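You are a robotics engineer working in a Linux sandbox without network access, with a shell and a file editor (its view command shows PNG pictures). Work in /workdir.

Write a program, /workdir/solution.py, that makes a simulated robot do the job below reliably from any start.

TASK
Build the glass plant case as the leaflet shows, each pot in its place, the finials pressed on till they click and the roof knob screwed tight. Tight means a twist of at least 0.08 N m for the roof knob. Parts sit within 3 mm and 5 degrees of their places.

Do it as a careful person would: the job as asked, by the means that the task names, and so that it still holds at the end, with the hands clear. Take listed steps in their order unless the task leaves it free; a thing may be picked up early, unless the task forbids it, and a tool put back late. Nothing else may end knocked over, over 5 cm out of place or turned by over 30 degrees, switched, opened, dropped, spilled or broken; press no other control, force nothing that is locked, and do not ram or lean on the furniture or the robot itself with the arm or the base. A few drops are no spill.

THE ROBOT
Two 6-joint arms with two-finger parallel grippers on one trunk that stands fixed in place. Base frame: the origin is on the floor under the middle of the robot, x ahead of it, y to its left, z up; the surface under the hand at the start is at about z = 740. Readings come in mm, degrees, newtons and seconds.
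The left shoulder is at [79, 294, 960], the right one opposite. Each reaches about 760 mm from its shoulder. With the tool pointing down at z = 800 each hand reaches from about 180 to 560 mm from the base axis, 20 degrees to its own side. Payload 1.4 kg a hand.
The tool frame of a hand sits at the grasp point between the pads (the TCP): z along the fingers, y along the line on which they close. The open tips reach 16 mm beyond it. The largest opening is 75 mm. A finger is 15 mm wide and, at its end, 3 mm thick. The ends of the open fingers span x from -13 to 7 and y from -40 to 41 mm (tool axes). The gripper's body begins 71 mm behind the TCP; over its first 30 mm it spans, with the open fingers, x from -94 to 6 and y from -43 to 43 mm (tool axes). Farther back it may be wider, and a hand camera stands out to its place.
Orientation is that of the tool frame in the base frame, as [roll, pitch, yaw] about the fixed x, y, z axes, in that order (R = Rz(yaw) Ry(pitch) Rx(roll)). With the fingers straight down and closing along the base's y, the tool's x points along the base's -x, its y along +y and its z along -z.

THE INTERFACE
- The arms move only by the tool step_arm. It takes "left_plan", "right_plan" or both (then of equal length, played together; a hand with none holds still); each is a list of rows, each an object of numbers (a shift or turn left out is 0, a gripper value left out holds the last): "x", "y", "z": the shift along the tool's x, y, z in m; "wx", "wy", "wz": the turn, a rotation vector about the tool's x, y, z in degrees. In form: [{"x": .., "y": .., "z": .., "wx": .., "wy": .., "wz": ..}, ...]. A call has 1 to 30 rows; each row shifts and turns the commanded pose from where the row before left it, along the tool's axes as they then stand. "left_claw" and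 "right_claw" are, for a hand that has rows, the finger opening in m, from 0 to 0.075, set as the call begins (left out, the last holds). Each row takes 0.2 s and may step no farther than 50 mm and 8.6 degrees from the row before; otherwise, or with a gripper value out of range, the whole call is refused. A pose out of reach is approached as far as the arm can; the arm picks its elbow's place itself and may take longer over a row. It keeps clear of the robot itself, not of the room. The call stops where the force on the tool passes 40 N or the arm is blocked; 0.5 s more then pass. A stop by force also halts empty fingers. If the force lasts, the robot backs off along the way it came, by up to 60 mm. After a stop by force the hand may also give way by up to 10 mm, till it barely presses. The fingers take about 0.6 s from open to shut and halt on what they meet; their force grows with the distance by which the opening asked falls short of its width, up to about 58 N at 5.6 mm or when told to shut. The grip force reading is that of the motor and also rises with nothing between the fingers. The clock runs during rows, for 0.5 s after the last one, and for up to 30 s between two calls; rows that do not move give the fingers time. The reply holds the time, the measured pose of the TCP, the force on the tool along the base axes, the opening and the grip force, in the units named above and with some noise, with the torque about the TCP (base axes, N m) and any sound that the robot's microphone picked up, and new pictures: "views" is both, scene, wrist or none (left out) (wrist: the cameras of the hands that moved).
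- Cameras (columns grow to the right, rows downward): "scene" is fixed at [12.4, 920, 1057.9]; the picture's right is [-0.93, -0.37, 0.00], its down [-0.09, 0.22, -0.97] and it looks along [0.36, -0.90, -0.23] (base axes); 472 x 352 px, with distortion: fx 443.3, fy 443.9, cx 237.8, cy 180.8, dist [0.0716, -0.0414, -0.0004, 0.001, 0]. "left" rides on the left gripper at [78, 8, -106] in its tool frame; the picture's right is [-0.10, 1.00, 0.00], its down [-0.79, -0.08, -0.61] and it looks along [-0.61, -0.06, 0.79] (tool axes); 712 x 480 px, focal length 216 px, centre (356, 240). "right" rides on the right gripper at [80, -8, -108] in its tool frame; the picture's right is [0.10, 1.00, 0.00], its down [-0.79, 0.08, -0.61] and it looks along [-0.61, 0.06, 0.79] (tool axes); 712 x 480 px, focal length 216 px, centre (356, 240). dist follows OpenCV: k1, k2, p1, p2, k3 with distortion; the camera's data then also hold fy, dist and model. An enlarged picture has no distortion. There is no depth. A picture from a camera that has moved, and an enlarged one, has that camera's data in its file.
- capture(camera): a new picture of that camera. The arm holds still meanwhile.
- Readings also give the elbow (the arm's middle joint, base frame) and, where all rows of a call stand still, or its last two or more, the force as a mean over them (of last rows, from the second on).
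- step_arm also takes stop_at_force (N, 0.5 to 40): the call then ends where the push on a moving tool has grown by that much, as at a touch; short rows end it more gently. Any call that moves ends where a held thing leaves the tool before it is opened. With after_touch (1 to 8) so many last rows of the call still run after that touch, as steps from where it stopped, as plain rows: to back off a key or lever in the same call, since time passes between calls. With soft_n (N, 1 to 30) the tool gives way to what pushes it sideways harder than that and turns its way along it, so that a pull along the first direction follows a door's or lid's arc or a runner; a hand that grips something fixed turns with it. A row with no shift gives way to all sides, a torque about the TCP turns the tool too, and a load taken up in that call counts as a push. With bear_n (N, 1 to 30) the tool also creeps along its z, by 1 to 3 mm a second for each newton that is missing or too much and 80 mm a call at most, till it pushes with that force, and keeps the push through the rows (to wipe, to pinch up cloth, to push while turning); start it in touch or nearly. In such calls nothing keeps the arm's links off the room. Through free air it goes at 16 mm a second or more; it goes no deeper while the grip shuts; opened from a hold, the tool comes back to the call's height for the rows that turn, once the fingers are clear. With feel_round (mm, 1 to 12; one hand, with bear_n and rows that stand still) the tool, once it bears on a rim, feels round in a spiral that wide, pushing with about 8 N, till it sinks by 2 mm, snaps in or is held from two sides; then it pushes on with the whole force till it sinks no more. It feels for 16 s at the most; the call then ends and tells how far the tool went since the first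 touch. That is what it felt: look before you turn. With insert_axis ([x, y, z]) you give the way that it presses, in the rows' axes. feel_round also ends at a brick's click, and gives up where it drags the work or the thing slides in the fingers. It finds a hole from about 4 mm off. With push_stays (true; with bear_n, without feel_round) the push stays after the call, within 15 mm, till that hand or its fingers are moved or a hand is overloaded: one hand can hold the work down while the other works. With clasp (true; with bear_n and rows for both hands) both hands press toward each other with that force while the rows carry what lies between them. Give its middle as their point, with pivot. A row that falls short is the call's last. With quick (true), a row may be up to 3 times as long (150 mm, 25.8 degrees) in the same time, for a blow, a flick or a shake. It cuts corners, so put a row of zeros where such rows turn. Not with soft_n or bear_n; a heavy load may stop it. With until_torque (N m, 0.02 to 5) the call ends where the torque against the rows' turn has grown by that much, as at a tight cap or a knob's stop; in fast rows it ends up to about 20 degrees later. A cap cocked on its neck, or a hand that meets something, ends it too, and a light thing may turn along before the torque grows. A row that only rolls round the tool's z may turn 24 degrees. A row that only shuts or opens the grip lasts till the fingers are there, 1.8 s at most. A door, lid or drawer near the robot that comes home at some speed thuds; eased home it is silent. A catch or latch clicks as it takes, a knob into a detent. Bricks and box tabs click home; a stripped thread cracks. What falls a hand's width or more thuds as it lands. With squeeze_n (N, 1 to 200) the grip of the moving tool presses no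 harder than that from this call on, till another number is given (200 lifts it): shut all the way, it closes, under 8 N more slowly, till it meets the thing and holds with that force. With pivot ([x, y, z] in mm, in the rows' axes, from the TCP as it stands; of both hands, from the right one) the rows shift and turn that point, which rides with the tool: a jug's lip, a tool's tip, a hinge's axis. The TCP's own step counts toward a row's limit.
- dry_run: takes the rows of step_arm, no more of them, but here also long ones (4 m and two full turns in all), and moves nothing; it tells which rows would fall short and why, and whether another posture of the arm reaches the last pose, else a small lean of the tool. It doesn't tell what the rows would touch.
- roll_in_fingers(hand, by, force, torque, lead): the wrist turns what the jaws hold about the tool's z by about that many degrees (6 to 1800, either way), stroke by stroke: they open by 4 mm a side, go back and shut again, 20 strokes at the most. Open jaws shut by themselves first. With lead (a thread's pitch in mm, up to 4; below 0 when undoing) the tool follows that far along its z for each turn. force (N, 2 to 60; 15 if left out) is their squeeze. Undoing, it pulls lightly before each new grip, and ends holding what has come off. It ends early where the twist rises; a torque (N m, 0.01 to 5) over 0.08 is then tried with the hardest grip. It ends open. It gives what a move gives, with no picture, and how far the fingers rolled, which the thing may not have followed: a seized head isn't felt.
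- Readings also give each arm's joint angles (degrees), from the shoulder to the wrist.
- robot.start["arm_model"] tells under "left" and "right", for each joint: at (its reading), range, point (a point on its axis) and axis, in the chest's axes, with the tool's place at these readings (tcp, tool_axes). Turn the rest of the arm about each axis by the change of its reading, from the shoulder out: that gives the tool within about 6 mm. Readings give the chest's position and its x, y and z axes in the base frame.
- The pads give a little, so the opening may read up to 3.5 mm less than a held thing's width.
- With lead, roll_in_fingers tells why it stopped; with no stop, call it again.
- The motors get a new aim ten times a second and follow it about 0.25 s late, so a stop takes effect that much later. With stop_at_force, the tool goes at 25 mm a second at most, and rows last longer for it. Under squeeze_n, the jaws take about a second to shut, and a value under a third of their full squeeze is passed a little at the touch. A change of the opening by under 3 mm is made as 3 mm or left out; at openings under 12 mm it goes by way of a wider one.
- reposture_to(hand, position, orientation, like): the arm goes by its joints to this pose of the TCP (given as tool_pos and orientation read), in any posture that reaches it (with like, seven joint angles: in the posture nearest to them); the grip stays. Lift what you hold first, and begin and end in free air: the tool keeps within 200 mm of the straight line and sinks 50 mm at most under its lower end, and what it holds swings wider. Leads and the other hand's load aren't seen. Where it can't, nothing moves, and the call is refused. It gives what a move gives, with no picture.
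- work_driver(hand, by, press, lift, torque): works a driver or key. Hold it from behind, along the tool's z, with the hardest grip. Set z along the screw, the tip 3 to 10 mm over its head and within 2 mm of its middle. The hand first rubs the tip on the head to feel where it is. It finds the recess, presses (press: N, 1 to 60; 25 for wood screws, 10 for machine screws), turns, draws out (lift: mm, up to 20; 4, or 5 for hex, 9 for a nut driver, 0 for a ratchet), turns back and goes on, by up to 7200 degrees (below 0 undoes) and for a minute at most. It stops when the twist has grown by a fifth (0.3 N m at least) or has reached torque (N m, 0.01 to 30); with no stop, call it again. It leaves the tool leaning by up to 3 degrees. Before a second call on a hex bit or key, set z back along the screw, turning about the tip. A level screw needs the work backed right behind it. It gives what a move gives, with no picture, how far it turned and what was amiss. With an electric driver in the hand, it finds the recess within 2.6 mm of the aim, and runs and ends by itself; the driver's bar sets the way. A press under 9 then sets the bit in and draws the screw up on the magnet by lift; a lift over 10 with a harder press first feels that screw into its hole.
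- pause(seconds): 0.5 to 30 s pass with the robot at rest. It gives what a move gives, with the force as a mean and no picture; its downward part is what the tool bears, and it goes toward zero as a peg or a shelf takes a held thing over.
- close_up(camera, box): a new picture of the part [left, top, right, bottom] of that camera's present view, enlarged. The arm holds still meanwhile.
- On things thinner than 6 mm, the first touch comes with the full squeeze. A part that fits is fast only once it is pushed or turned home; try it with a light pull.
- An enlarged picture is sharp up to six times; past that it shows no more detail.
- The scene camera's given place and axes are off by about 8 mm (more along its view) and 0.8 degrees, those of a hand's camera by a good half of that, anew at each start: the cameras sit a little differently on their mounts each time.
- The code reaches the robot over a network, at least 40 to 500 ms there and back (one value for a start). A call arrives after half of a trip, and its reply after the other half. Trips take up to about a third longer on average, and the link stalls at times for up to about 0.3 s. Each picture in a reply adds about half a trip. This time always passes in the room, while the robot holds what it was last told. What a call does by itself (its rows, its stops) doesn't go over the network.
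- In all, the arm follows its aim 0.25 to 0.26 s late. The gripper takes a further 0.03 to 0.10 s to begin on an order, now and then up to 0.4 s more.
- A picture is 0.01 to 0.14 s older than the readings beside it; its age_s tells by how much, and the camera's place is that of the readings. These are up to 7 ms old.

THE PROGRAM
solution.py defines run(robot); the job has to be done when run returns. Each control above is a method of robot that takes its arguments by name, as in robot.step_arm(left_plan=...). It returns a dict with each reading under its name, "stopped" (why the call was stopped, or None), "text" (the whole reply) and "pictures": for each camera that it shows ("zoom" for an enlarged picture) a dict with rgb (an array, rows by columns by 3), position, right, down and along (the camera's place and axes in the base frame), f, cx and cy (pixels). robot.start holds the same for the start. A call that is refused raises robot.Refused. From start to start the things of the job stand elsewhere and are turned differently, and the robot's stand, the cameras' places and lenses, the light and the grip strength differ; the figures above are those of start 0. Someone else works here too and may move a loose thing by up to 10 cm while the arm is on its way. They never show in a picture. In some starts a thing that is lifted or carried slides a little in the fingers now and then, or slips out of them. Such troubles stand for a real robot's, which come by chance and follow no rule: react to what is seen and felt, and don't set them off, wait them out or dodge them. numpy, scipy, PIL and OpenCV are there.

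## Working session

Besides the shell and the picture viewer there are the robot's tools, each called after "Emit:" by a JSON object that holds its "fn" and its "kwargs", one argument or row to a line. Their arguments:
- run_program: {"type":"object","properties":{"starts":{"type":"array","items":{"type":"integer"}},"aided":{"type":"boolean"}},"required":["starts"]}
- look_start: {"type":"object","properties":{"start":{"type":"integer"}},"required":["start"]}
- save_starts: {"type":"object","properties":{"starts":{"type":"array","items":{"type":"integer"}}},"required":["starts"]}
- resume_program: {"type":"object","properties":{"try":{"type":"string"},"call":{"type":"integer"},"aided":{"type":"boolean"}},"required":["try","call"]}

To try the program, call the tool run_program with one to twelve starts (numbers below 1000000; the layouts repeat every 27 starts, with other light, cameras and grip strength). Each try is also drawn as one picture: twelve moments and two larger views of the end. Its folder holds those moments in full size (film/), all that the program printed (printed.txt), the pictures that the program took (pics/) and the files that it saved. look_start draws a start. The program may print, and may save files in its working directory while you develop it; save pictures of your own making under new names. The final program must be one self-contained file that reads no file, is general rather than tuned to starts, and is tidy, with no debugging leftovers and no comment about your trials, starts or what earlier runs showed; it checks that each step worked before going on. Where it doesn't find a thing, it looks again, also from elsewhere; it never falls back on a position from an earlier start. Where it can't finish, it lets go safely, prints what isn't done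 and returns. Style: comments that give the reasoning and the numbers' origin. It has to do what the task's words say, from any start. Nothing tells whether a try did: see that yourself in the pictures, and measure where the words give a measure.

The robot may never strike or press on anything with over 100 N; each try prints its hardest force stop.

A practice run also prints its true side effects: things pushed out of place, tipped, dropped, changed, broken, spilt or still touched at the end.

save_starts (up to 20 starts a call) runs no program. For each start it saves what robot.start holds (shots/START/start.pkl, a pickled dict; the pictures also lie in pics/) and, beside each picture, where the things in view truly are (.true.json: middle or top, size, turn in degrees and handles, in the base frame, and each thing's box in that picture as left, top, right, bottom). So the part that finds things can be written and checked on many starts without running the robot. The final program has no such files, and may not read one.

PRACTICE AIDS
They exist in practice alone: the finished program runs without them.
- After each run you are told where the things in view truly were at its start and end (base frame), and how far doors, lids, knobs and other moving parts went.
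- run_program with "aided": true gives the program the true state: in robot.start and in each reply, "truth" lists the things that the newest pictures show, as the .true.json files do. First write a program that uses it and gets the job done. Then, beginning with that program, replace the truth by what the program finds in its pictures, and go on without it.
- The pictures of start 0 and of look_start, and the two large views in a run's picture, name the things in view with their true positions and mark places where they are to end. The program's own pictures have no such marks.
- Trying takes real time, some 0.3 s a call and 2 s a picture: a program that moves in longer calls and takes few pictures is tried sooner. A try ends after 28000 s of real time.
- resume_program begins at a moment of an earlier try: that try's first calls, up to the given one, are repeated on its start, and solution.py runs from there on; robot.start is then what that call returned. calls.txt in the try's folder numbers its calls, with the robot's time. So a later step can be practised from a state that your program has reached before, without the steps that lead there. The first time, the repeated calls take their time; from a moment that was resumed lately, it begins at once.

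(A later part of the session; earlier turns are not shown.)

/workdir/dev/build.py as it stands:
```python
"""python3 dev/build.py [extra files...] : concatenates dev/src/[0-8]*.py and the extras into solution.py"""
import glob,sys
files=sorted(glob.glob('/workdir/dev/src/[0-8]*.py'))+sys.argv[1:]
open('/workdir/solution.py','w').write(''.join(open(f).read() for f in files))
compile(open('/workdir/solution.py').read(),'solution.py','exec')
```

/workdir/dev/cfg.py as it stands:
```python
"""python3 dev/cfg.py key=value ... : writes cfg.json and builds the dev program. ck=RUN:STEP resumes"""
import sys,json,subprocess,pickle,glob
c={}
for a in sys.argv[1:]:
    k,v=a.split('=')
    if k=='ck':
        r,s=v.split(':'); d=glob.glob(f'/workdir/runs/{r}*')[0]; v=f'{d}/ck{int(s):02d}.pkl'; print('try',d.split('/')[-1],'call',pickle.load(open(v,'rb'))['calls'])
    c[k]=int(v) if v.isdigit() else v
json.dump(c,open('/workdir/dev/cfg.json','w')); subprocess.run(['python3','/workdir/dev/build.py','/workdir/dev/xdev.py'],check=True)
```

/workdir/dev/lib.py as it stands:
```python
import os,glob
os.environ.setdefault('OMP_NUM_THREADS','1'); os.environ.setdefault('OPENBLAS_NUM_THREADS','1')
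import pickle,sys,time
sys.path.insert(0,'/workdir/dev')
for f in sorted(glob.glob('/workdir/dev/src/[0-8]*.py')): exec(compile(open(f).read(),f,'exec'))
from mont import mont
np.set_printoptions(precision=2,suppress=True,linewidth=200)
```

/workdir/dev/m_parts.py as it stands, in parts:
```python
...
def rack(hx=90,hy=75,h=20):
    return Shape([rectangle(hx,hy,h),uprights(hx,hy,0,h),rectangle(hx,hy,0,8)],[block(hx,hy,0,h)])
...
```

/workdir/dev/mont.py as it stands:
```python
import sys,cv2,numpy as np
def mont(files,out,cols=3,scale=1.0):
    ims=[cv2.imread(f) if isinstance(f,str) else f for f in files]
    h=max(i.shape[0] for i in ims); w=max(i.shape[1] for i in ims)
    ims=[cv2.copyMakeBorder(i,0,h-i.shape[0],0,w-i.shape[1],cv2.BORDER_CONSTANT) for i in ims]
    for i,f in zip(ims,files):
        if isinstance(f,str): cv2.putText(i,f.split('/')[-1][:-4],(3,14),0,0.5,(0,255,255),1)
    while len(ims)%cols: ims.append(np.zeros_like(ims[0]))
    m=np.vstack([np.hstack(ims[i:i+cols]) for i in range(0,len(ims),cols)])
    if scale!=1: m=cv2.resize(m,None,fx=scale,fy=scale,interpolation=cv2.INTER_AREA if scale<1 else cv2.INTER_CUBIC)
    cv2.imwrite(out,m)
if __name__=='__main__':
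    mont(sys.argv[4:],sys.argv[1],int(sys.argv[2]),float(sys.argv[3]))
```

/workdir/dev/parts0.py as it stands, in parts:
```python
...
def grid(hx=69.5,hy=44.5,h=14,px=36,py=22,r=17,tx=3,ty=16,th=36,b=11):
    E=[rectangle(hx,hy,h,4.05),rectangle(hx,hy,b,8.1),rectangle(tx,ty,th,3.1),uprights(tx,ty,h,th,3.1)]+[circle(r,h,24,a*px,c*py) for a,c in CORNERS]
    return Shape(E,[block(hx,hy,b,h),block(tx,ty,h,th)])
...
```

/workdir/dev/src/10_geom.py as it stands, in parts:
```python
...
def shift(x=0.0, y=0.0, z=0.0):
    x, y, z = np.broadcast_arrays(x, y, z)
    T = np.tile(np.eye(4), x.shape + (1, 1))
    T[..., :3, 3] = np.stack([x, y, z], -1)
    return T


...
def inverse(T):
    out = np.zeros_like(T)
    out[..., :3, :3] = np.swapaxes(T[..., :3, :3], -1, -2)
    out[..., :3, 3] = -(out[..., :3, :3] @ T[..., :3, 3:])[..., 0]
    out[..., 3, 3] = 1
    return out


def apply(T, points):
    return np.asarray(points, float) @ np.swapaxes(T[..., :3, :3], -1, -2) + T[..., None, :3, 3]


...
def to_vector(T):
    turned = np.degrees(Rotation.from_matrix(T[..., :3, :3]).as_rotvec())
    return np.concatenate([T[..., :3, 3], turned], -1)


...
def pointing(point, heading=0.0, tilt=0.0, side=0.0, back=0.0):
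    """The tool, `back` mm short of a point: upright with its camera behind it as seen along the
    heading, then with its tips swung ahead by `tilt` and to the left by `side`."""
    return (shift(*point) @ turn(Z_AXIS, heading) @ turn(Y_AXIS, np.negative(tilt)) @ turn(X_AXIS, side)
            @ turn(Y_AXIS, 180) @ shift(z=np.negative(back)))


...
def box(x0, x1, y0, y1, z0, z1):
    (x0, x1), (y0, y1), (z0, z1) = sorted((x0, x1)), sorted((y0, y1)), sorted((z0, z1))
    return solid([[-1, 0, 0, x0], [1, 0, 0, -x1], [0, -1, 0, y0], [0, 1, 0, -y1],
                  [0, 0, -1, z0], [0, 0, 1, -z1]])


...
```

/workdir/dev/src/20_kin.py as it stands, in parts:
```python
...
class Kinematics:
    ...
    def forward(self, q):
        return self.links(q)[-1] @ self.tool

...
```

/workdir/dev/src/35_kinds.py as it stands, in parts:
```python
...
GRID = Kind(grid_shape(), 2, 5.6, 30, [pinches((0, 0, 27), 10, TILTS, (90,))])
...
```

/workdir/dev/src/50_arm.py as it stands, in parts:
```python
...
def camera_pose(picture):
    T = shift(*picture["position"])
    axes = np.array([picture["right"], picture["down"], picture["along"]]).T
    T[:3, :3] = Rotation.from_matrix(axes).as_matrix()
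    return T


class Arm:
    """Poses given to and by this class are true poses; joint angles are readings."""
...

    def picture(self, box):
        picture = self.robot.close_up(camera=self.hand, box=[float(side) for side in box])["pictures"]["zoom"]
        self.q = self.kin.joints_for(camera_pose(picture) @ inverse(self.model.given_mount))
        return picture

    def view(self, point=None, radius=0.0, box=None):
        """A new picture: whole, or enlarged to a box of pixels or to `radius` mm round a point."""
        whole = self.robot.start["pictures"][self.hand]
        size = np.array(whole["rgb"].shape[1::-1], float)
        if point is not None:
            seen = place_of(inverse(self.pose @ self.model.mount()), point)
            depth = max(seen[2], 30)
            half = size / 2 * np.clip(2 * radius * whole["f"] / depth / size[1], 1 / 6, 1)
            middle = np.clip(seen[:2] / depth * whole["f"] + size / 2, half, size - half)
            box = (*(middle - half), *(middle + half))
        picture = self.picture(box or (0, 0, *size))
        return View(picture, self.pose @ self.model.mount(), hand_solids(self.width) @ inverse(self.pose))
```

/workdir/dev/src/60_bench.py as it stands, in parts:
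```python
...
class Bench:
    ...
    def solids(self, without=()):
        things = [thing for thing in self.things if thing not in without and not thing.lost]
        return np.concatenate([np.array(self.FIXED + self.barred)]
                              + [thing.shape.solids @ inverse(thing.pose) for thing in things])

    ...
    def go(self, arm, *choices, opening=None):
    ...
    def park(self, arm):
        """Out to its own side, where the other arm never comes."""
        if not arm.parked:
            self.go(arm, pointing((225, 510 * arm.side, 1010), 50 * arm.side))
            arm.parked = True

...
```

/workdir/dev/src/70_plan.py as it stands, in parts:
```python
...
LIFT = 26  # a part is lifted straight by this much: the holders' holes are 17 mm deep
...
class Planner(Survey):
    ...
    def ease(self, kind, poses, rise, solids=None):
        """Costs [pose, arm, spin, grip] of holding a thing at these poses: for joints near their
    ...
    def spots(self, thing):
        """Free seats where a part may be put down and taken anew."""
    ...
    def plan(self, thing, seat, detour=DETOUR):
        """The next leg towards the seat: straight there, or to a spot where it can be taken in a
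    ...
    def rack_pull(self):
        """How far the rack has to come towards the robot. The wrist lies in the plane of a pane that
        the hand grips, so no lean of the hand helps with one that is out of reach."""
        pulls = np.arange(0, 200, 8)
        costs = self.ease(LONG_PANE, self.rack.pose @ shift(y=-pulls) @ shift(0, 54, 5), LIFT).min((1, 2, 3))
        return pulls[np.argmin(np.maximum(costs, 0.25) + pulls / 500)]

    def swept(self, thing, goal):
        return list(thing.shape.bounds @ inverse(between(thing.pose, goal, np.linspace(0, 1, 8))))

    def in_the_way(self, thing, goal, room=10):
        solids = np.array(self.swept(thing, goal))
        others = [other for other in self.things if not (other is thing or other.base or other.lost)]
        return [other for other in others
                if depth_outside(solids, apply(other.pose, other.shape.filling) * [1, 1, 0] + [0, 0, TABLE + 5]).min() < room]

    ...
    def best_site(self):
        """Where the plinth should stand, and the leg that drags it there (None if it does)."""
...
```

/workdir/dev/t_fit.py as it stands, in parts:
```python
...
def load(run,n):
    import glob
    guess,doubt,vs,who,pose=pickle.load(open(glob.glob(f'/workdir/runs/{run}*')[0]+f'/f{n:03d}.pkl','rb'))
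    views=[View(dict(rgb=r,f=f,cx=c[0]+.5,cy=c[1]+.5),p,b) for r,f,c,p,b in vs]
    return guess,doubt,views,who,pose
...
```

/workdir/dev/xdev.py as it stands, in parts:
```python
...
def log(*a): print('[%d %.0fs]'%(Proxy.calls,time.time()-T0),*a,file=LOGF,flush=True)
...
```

```bash
cd /workdir && sed -i "s/    if not st: CFG.update(until=CFG.get('fresh',CFG.get('until',99)),extra=None)\r\?//" dev/xdev.py && cat > dev/e2.py <<'E'
job.barred = [box(0, 2000, -2000, 2000, 0, 900), box(600, 2000, -2000, 2000, 0, 1100)]
rows=[]
for arm in job.arms:
    for y,h,t,s in ((300,0,0,0),(250,-80,10,0),(330,80,20,0),(380,0,45,0),(200,-40,25,20),(330,30,-15,-20)):
        job.go(arm,pointing((330,y*arm.side,1000),h*arm.side,t,s)); a=arm.reply
        r=arm.robot.close_up(camera=arm.hand,box=[300,200,420,280]); p=r['pictures']['zoom']
        b=arm.robot.pause(seconds=0.5)
        rows.append((arm.hand,a,{k:v for k,v in p.items() if k!='rgb'},b))
    job.park(arm)
log(r.keys(),r['text'])
pickle.dump((rows,arm.robot.start),open('pairs.pkl','wb'))
E
python3 dev/cfg.py extra=/workdir/dev/e2.py
```

```text
(no output)
```

Emit:
{"fn": "run_program", "kwargs": {
  "starts": [0]
}}

```text
start 0: the program ran to its end; ended at 62 s after 34 calls; force stops 0; side effects: none; picture: runs/020_start0/film.png
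truly, at the start (base frame, mm): case plinth middle [496.0, 80.0, 752.0], turned 24.0 degrees; pot grid middle [286.0, 249.0, 758.0], turned -98.0 degrees; orange thumb pot middle [206.0, 394.0, 773.0], turned 180.0 degrees; blue thumb pot middle [338.0, 504.0, 773.0], turned 42.0 degrees; yellow thumb pot middle [442.0, 477.0, 773.0], turned -97.0 degrees; white thumb pot middle [279.0, 395.0, 773.0], turned 50.0 degrees; corner post middle [348.0, -360.0, 819.0], turned -93.0 degrees; corner post middle [394.0, -363.0, 819.0], turned -93.0 degrees; corner post middle [440.0, -365.0, 819.0], turned -93.0 degrees; corner post middle [485.0, -368.0, 819.0], turned -93.0 degrees; short pane middle [379.0, 348.0, 799.0], turned -95.0 degrees; short pane middle [415.0, 345.0, 799.0], turned -95.0 degrees; long pane middle [451.0, 342.0, 799.0], turned -95.0 degrees; long pane middle [486.0, 338.0, 799.0], turned -95.0 degrees; top frame middle [348.0, -180.0, 745.0], turned -87.0 degrees; glazed roof middle [576.0, -248.0, 775.0], turned 85.0 degrees
truly, at the end (base frame, mm): case plinth middle [496.0, 80.0, 752.0], turned 24.0 degrees; pot grid middle [286.0, 249.0, 758.0], turned -98.0 degrees; orange thumb pot middle [206.0, 394.0, 773.0], turned 180.0 degrees; blue thumb pot middle [338.0, 504.0, 773.0], turned 42.0 degrees; yellow thumb pot middle [442.0, 477.0, 773.0], turned -97.0 degrees; white thumb pot middle [279.0, 395.0, 773.0], turned 50.0 degrees; corner post middle [348.0, -360.0, 819.0], turned -93.0 degrees; corner post middle [394.0, -363.0, 819.0], turned -93.0 degrees; corner post middle [440.0, -365.0, 819.0], turned -93.0 degrees; corner post middle [485.0, -368.0, 819.0], turned -93.0 degrees; short pane middle [379.0, 348.0, 799.0], turned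 -95.0 degrees; short pane middle [415.0, 345.0, 799.0], turned -95.0 degrees; long pane middle [451.0, 342.0, 799.0], turned -95.0 degrees; long pane middle [486.0, 338.0, 799.0], turned -95.0 degrees; top frame middle [348.0, -180.0, 745.0], turned -87.0 degrees; glazed roof middle [576.0, -248.0, 775.0], turned 85.0 degrees
step 0 finding the parts call 34 Traceback (most recent call last):
  File "solution.py", line 2029, in run
    if CFG.get('extra') and i==CFG.get('extra_at',first): exec(open(CFG['extra']).read(),dict(globals(),job=job)); break
                                                          ~~~~^^^^^^^^^^^^^^^^^^^^^^^^^^^^^^^^^^^^^^^^^^^^^^^^^^^
  File "<string>", line 5, in <module>
  File "solution.py", line 1264, in go
    raise Trouble("no free way for the %s arm" % arm.hand)
<run_path>.Trouble: no free way for the right arm
```

```bash
cd /workdir/dev; tail -5 ../runs/020*/trace.txt | cut -c1-600; cat > t_a.py <<'E'
from lib import *
rows,st=pickle.load(open(glob.glob('/workdir/runs/020*')[0]+'/pairs.pkl','rb'))
def read(r,h):
    T=shift(*r[h+'_tool_pos']); T[:3,:3]=Rotation.from_euler('xyz',r[h+'_orientation'],degrees=True).as_matrix(); return T
class R: start=st
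for h in ('left','right'):
    arm=Arm(R,h); A=[];B=[]
    for hand,a,p,b in [(h,st,st['pictures'][h],st)]+rows:
        if hand!=h: continue
        C=camera_pose(p); Ta,Tb=read(a,h),read(b,h)
        q=np.array(b[h+'_joint angles'])[[0,1,3,4,5,6]]
        print(h,'mount',to_vector(inverse(Tb)@C),'creep',Tb[:3,3]-Ta[:3,3],'fk-read',arm.kin.forward(q)[:3,3]-Tb[:3,3])
        A.append(np.c_[Tb[:3,:3],np.eye(3)]); B.append(C[:3,3]-Tb[:3,3])
    A=np.vstack(A);B=np.concatenate(B); x=np.linalg.lstsq(A,B,rcond=None)[0]; print(x,'res',(A@x-B).std())
E
python3 t_a.py
```

```text
[0 0s] begin 20:19:18
[0 0s] STEP 0 finding the parts
[34 55s]   TROUBLE no free way for the right armTraceback (most recent call last):
  File "/workdir/dev/t_a.py", line 2, in <module>
    rows,st=pickle.load(open(glob.glob('/workdir/runs/020*')[0]+'/pairs.pkl','rb'))
                        ~~~~^^^^^^^^^^^^^^^^^^^^^^^^^^^^^^^^^^^^^^^^^^^^^^^^^^^^^^
FileNotFoundError: [Errno 2] No such file or directory: '/workdir/runs/020_start0/pairs.pkl'
```

```bash
cd /workdir && python3 - <<'E'
s=open('dev/e2.py').read()
s=s.replace("        job.go(arm,pointing((330,y*arm.side,1000),h*arm.side,t,s)); a=arm.reply","        try: job.go(arm,pointing((330,y*arm.side,1000),h*arm.side,t,s)); a=arm.reply\n        except Trouble: continue")
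open('dev/e2.py','w').write(s)
E
sed -i 's#runs/020#runs/021#' dev/t_a.py
```

```text
(no output)
```

Emit:
{"fn": "run_program", "kwargs": {
  "starts": [0]
}}

```text
start 0: the program ran to its end; ended at 66 s after 35 calls; force stops 0; side effects: none; picture: runs/021_start0/film.png
truly, at the start (base frame, mm): case plinth middle [496.0, 80.0, 752.0], turned 24.0 degrees; pot grid middle [286.0, 249.0, 758.0], turned -98.0 degrees; orange thumb pot middle [206.0, 394.0, 773.0], turned 180.0 degrees; blue thumb pot middle [338.0, 504.0, 773.0], turned 42.0 degrees; yellow thumb pot middle [442.0, 477.0, 773.0], turned -97.0 degrees; white thumb pot middle [279.0, 395.0, 773.0], turned 50.0 degrees; corner post middle [348.0, -360.0, 819.0], turned -93.0 degrees; corner post middle [394.0, -363.0, 819.0], turned -93.0 degrees; corner post middle [440.0, -365.0, 819.0], turned -93.0 degrees; corner post middle [485.0, -368.0, 819.0], turned -93.0 degrees; short pane middle [379.0, 348.0, 799.0], turned -95.0 degrees; short pane middle [415.0, 345.0, 799.0], turned -95.0 degrees; long pane middle [451.0, 342.0, 799.0], turned -95.0 degrees; long pane middle [486.0, 338.0, 799.0], turned -95.0 degrees; top frame middle [348.0, -180.0, 745.0], turned -87.0 degrees; glazed roof middle [576.0, -248.0, 775.0], turned 85.0 degrees
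truly, at the end (base frame, mm): case plinth middle [496.0, 80.0, 752.0], turned 24.0 degrees; pot grid middle [286.0, 249.0, 758.0], turned -98.0 degrees; orange thumb pot middle [206.0, 394.0, 773.0], turned 180.0 degrees; blue thumb pot middle [338.0, 504.0, 773.0], turned 42.0 degrees; yellow thumb pot middle [442.0, 477.0, 773.0], turned -97.0 degrees; white thumb pot middle [279.0, 395.0, 773.0], turned 50.0 degrees; corner post middle [348.0, -360.0, 819.0], turned -93.0 degrees; corner post middle [394.0, -363.0, 819.0], turned -93.0 degrees; corner post middle [440.0, -365.0, 819.0], turned -93.0 degrees; corner post middle [485.0, -368.0, 819.0], turned -93.0 degrees; short pane middle [379.0, 348.0, 799.0], turned -95.0 degrees; short pane middle [415.0, 345.0, 799.0], turned -95.0 degrees; long pane middle [451.0, 342.0, 799.0], turned -95.0 degrees; long pane middle [486.0, 338.0, 799.0], turned -95.0 degrees; top frame middle [348.0, -180.0, 745.0], turned -87.0 degrees; glazed roof middle [576.0, -248.0, 775.0], turned 85.0 degrees
reached step 0 calls 35 real 52 cpu 1
```

```bash
cd /workdir/dev; tail -5 ../runs/021*/trace.txt | cut -c1-600; python3 t_a.py
```

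```text
[0 0s] begin 20:20:59
[0 0s] STEP 0 finding the parts
[34 49s]   TROUBLE no free way for the right arm
[35 52s] dict_keys(['stopped', 'text', '5.93 times; it has an f, cx and cy of its own', 'pictures']) 5.93 times; it has an f, cx and cy of its own
left mount [  77.91    8.02 -105.76  -28.4   -31.45   91.76] creep [0. 0. 0.] fk-read [ 0.35 -0.04  0.32]
left mount [  78.29    7.94 -106.21  -28.48  -31.43   91.84] creep [ 0.   0.1 -0.1] fk-read [-0.29 -0.05 -0.18]
left mount [  78.12    7.81 -106.36  -28.48  -31.46   91.79] creep [0. 0. 0.] fk-read [-0.03 -0.36  0.25]
left mount [  77.55    8.07 -106.04  -28.34  -31.38   91.75] creep [-0.1  0.  -0.1] fk-read [-0.5   0.29 -0.02]
left mount [  77.91    7.93 -106.02  -28.46  -31.46   91.71] creep [ 0.   0.  -0.1] fk-read [ 0.05 -0.44  0.31]
left mount [  78.1     8.07 -106.03  -28.47  -31.41   91.79] creep [ 0.  -0.1  0. ] fk-read [ 0.1  -0.04  0.01]
left mount [  77.79    7.96 -106.05  -28.37  -31.43   91.8 ] creep [-0.1  0.2  0. ] fk-read [-0.14  0.07 -0.26]
[  77.91    7.8  -105.87   -0.12    0.24    0.18] res 0.1312535586509209
right mount [  80.67   -6.23 -107.82  -30.59  -27.79   81.08] creep [0. 0. 0.] fk-read [ 0.15 -0.29 -0.06]
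right mount [  80.86   -6.4  -107.61  -30.62  -27.75   81.12] creep [ 0.  -0.1  0. ] fk-read [-0.07 -0.33 -0.29]
right mount [  78.74   -6.4  -107.52  -30.5   -27.81   81.16] creep [0.  0.  0.1] fk-read [ 0.25 -0.42 -0.31]
right mount [  81.37   -8.54 -108.45  -30.6   -27.77   81.11] creep [0. 0. 0.] fk-read [ 0.03 -0.3  -0.  ]
right mount [  80.26   -6.17 -108.65  -30.58  -27.73   81.11] creep [0. 0. 0.] fk-read [0.31 0.07 0.16]
right mount [  79.56   -6.25 -107.04  -30.55  -27.75   81.14] creep [ 0.1 -0.1  0.1] fk-read [ 0.03  0.1  -0.1 ]
[  79.79   -7.76 -107.72   -1.      1.46    0.07] res 0.12183654400884152
```

```bash
cd /workdir/dev; python3 - <<'E'
s=open('src/50_arm.py').read()
a=s.index("    def picture(self, box):"); b=s.index("    def view(self")
s=s[:a]+'''    def picture(self, box):
        return self.robot.close_up(camera=self.hand, box=[float(side) for side in box])["pictures"]["zoom"]

'''+s[b:]
open('src/50_arm.py','w').write(s)
E
cat >> lib.py <<'E'
def load_ck(run,step,cls=None,robot=None):
    st=pickle.load(open(glob.glob(f'/workdir/runs/{run}*')[0]+f'/ck{step:02d}.pkl','rb'))
    class R: start=st['start']
    job=(cls or Job)(robot(st['start']) if robot else R)
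    for t,(n,l,b) in zip(job.things,st['things']): t.name,t.local,t.base=n,l,(None if b is None else (job.arms if b[0]=='arm' else job.things)[b[1]])
    for a,v in zip(job.arms,st['arms']): a.model.errors,a.aim,a.q,a.width,a.parked=v
    vars(job).update(st['attrs']); return job
def plan_picture(job,name='/tmp/plan.png',extra=()):
    img=np.full((700,1300,3),255,np.uint8); px=lambda p:np.int32(np.c_[650-p[:,1],830-p[:,0]])
    cv2.polylines(img,[px(job.mat)],True,(0,160,0))
    for t,T,c in [(t,t.pose,(0,0,0)) for t in job.things if not t.lost]+list(extra):
        p=px(apply(T,t.shape.hull)); cv2.polylines(img,[cv2.convexHull(p)],True,c); cv2.putText(img,t.name[:6],tuple(p.mean(0).astype(int)-(20,0)),0,.4,(200,0,0))
    cv2.imwrite(name,img)
E
grep -v judge ../runs/018*/trace.txt | tail -22 | cut -c1-200; cat > t_a.py <<'E'
from lib import *
job=load_ck('018',1); leg=job.best_site()
job.kept_clear = job.swept(job.plinth, leg.seat.pose) + job.swept(job.rack, job.rack.pose @ shift(y=-job.rack_pull()))
print(job.rack_pull(),[t.name for t in job.in_the_way(job.plinth,leg.seat.pose)],len(job.spots(job.grid)), job.ease(GRID,job.grid.pose,LIFT,job.solids([job.grid]))[0].min(1))
plan_picture(job,extra=[(job.plinth,leg.seat.pose,(0,0,255)),(job.rack,job.rack.pose @ shift(y=-job.rack_pull()),(0,0,255))])
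E
python3 t_a.py
```

```text
[58 101s]       mv 7 at [ 292.04  480.34 1006.55] lag [2.   0.25 1.56] rot 0.3 F [-0.2 -1.7 -1. ] w 0.0
[60 103s]       mv 6 at [ 379.5   471.17 1003.56] lag [-0.57  1.14 -1.43] rot 0.5 F [ 0.6  0.7 -0.5] w 0.0
[62 109s]       mv 15 at [500.08 194.99 942.2 ] lag [-0.2  -0.65  0.55] rot 0.3 F [ 0.4  0.1 -0.1] w 0.0
[63 110s]   look [540. 152. 751.]
[63 111s]  find pane rack True [541. 152.]
[63 113s]  find post stand True [ 534. -481.]
[63 115s]  find leaflet True [ 735. -124.]
[63 116s]  find frame True [ 375. -338.]
[63 118s]  find roof True [ 550. -309.]
[63 119s]  find grid True [363.  96.]
[64 126s]       mv 5 at [ 571.24  268.83 1009.6 ] lag [-0.72  0.53 -0.87] rot 0.2 F [ 2.8 -0.2  1.3] w 0.0
[65 128s]   look [702. 180. 761.]
[65 128s]  find pot True [372. 251.] [426. 310.] [405. 389.] [705. 178.]
[66 131s]       mv 11 at [324.89  -1.03 970.18] lag [ 1.74 -0.33  0.54] rot 0.2 F [-2.4  2.7 -0.9] w 0.0
[67 132s]   look [293. -22. 754.]
[67 132s]  find knob True [292. -23.]
[68 138s]       mv 7 at [529.26 -34.03 935.64] lag [0.75 1.06 1.12] rot 0.1 F [ 3.9 -3.1  1.9] w 0.0
[69 139s]   look [ 589. -132.  748.]
[69 139s]  find finial True [ 408. -533.] [ 604. -599.] [ 405. -587.] [ 589. -130.]
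[69 139s] STEP 1 bringing the plinth within reach
[69 140s]  leg plinth right from [395. -22. 766.] lean 0 to [319.  45. 766.] lean 0 table
[69 140s]   TROUBLE no hand can carry the grid
16 ['grid', 'knob'] 0 [[0.23 0.04 0.   0.03  inf  inf]
 [ inf  inf  inf 0.03 0.11 0.54]]
```

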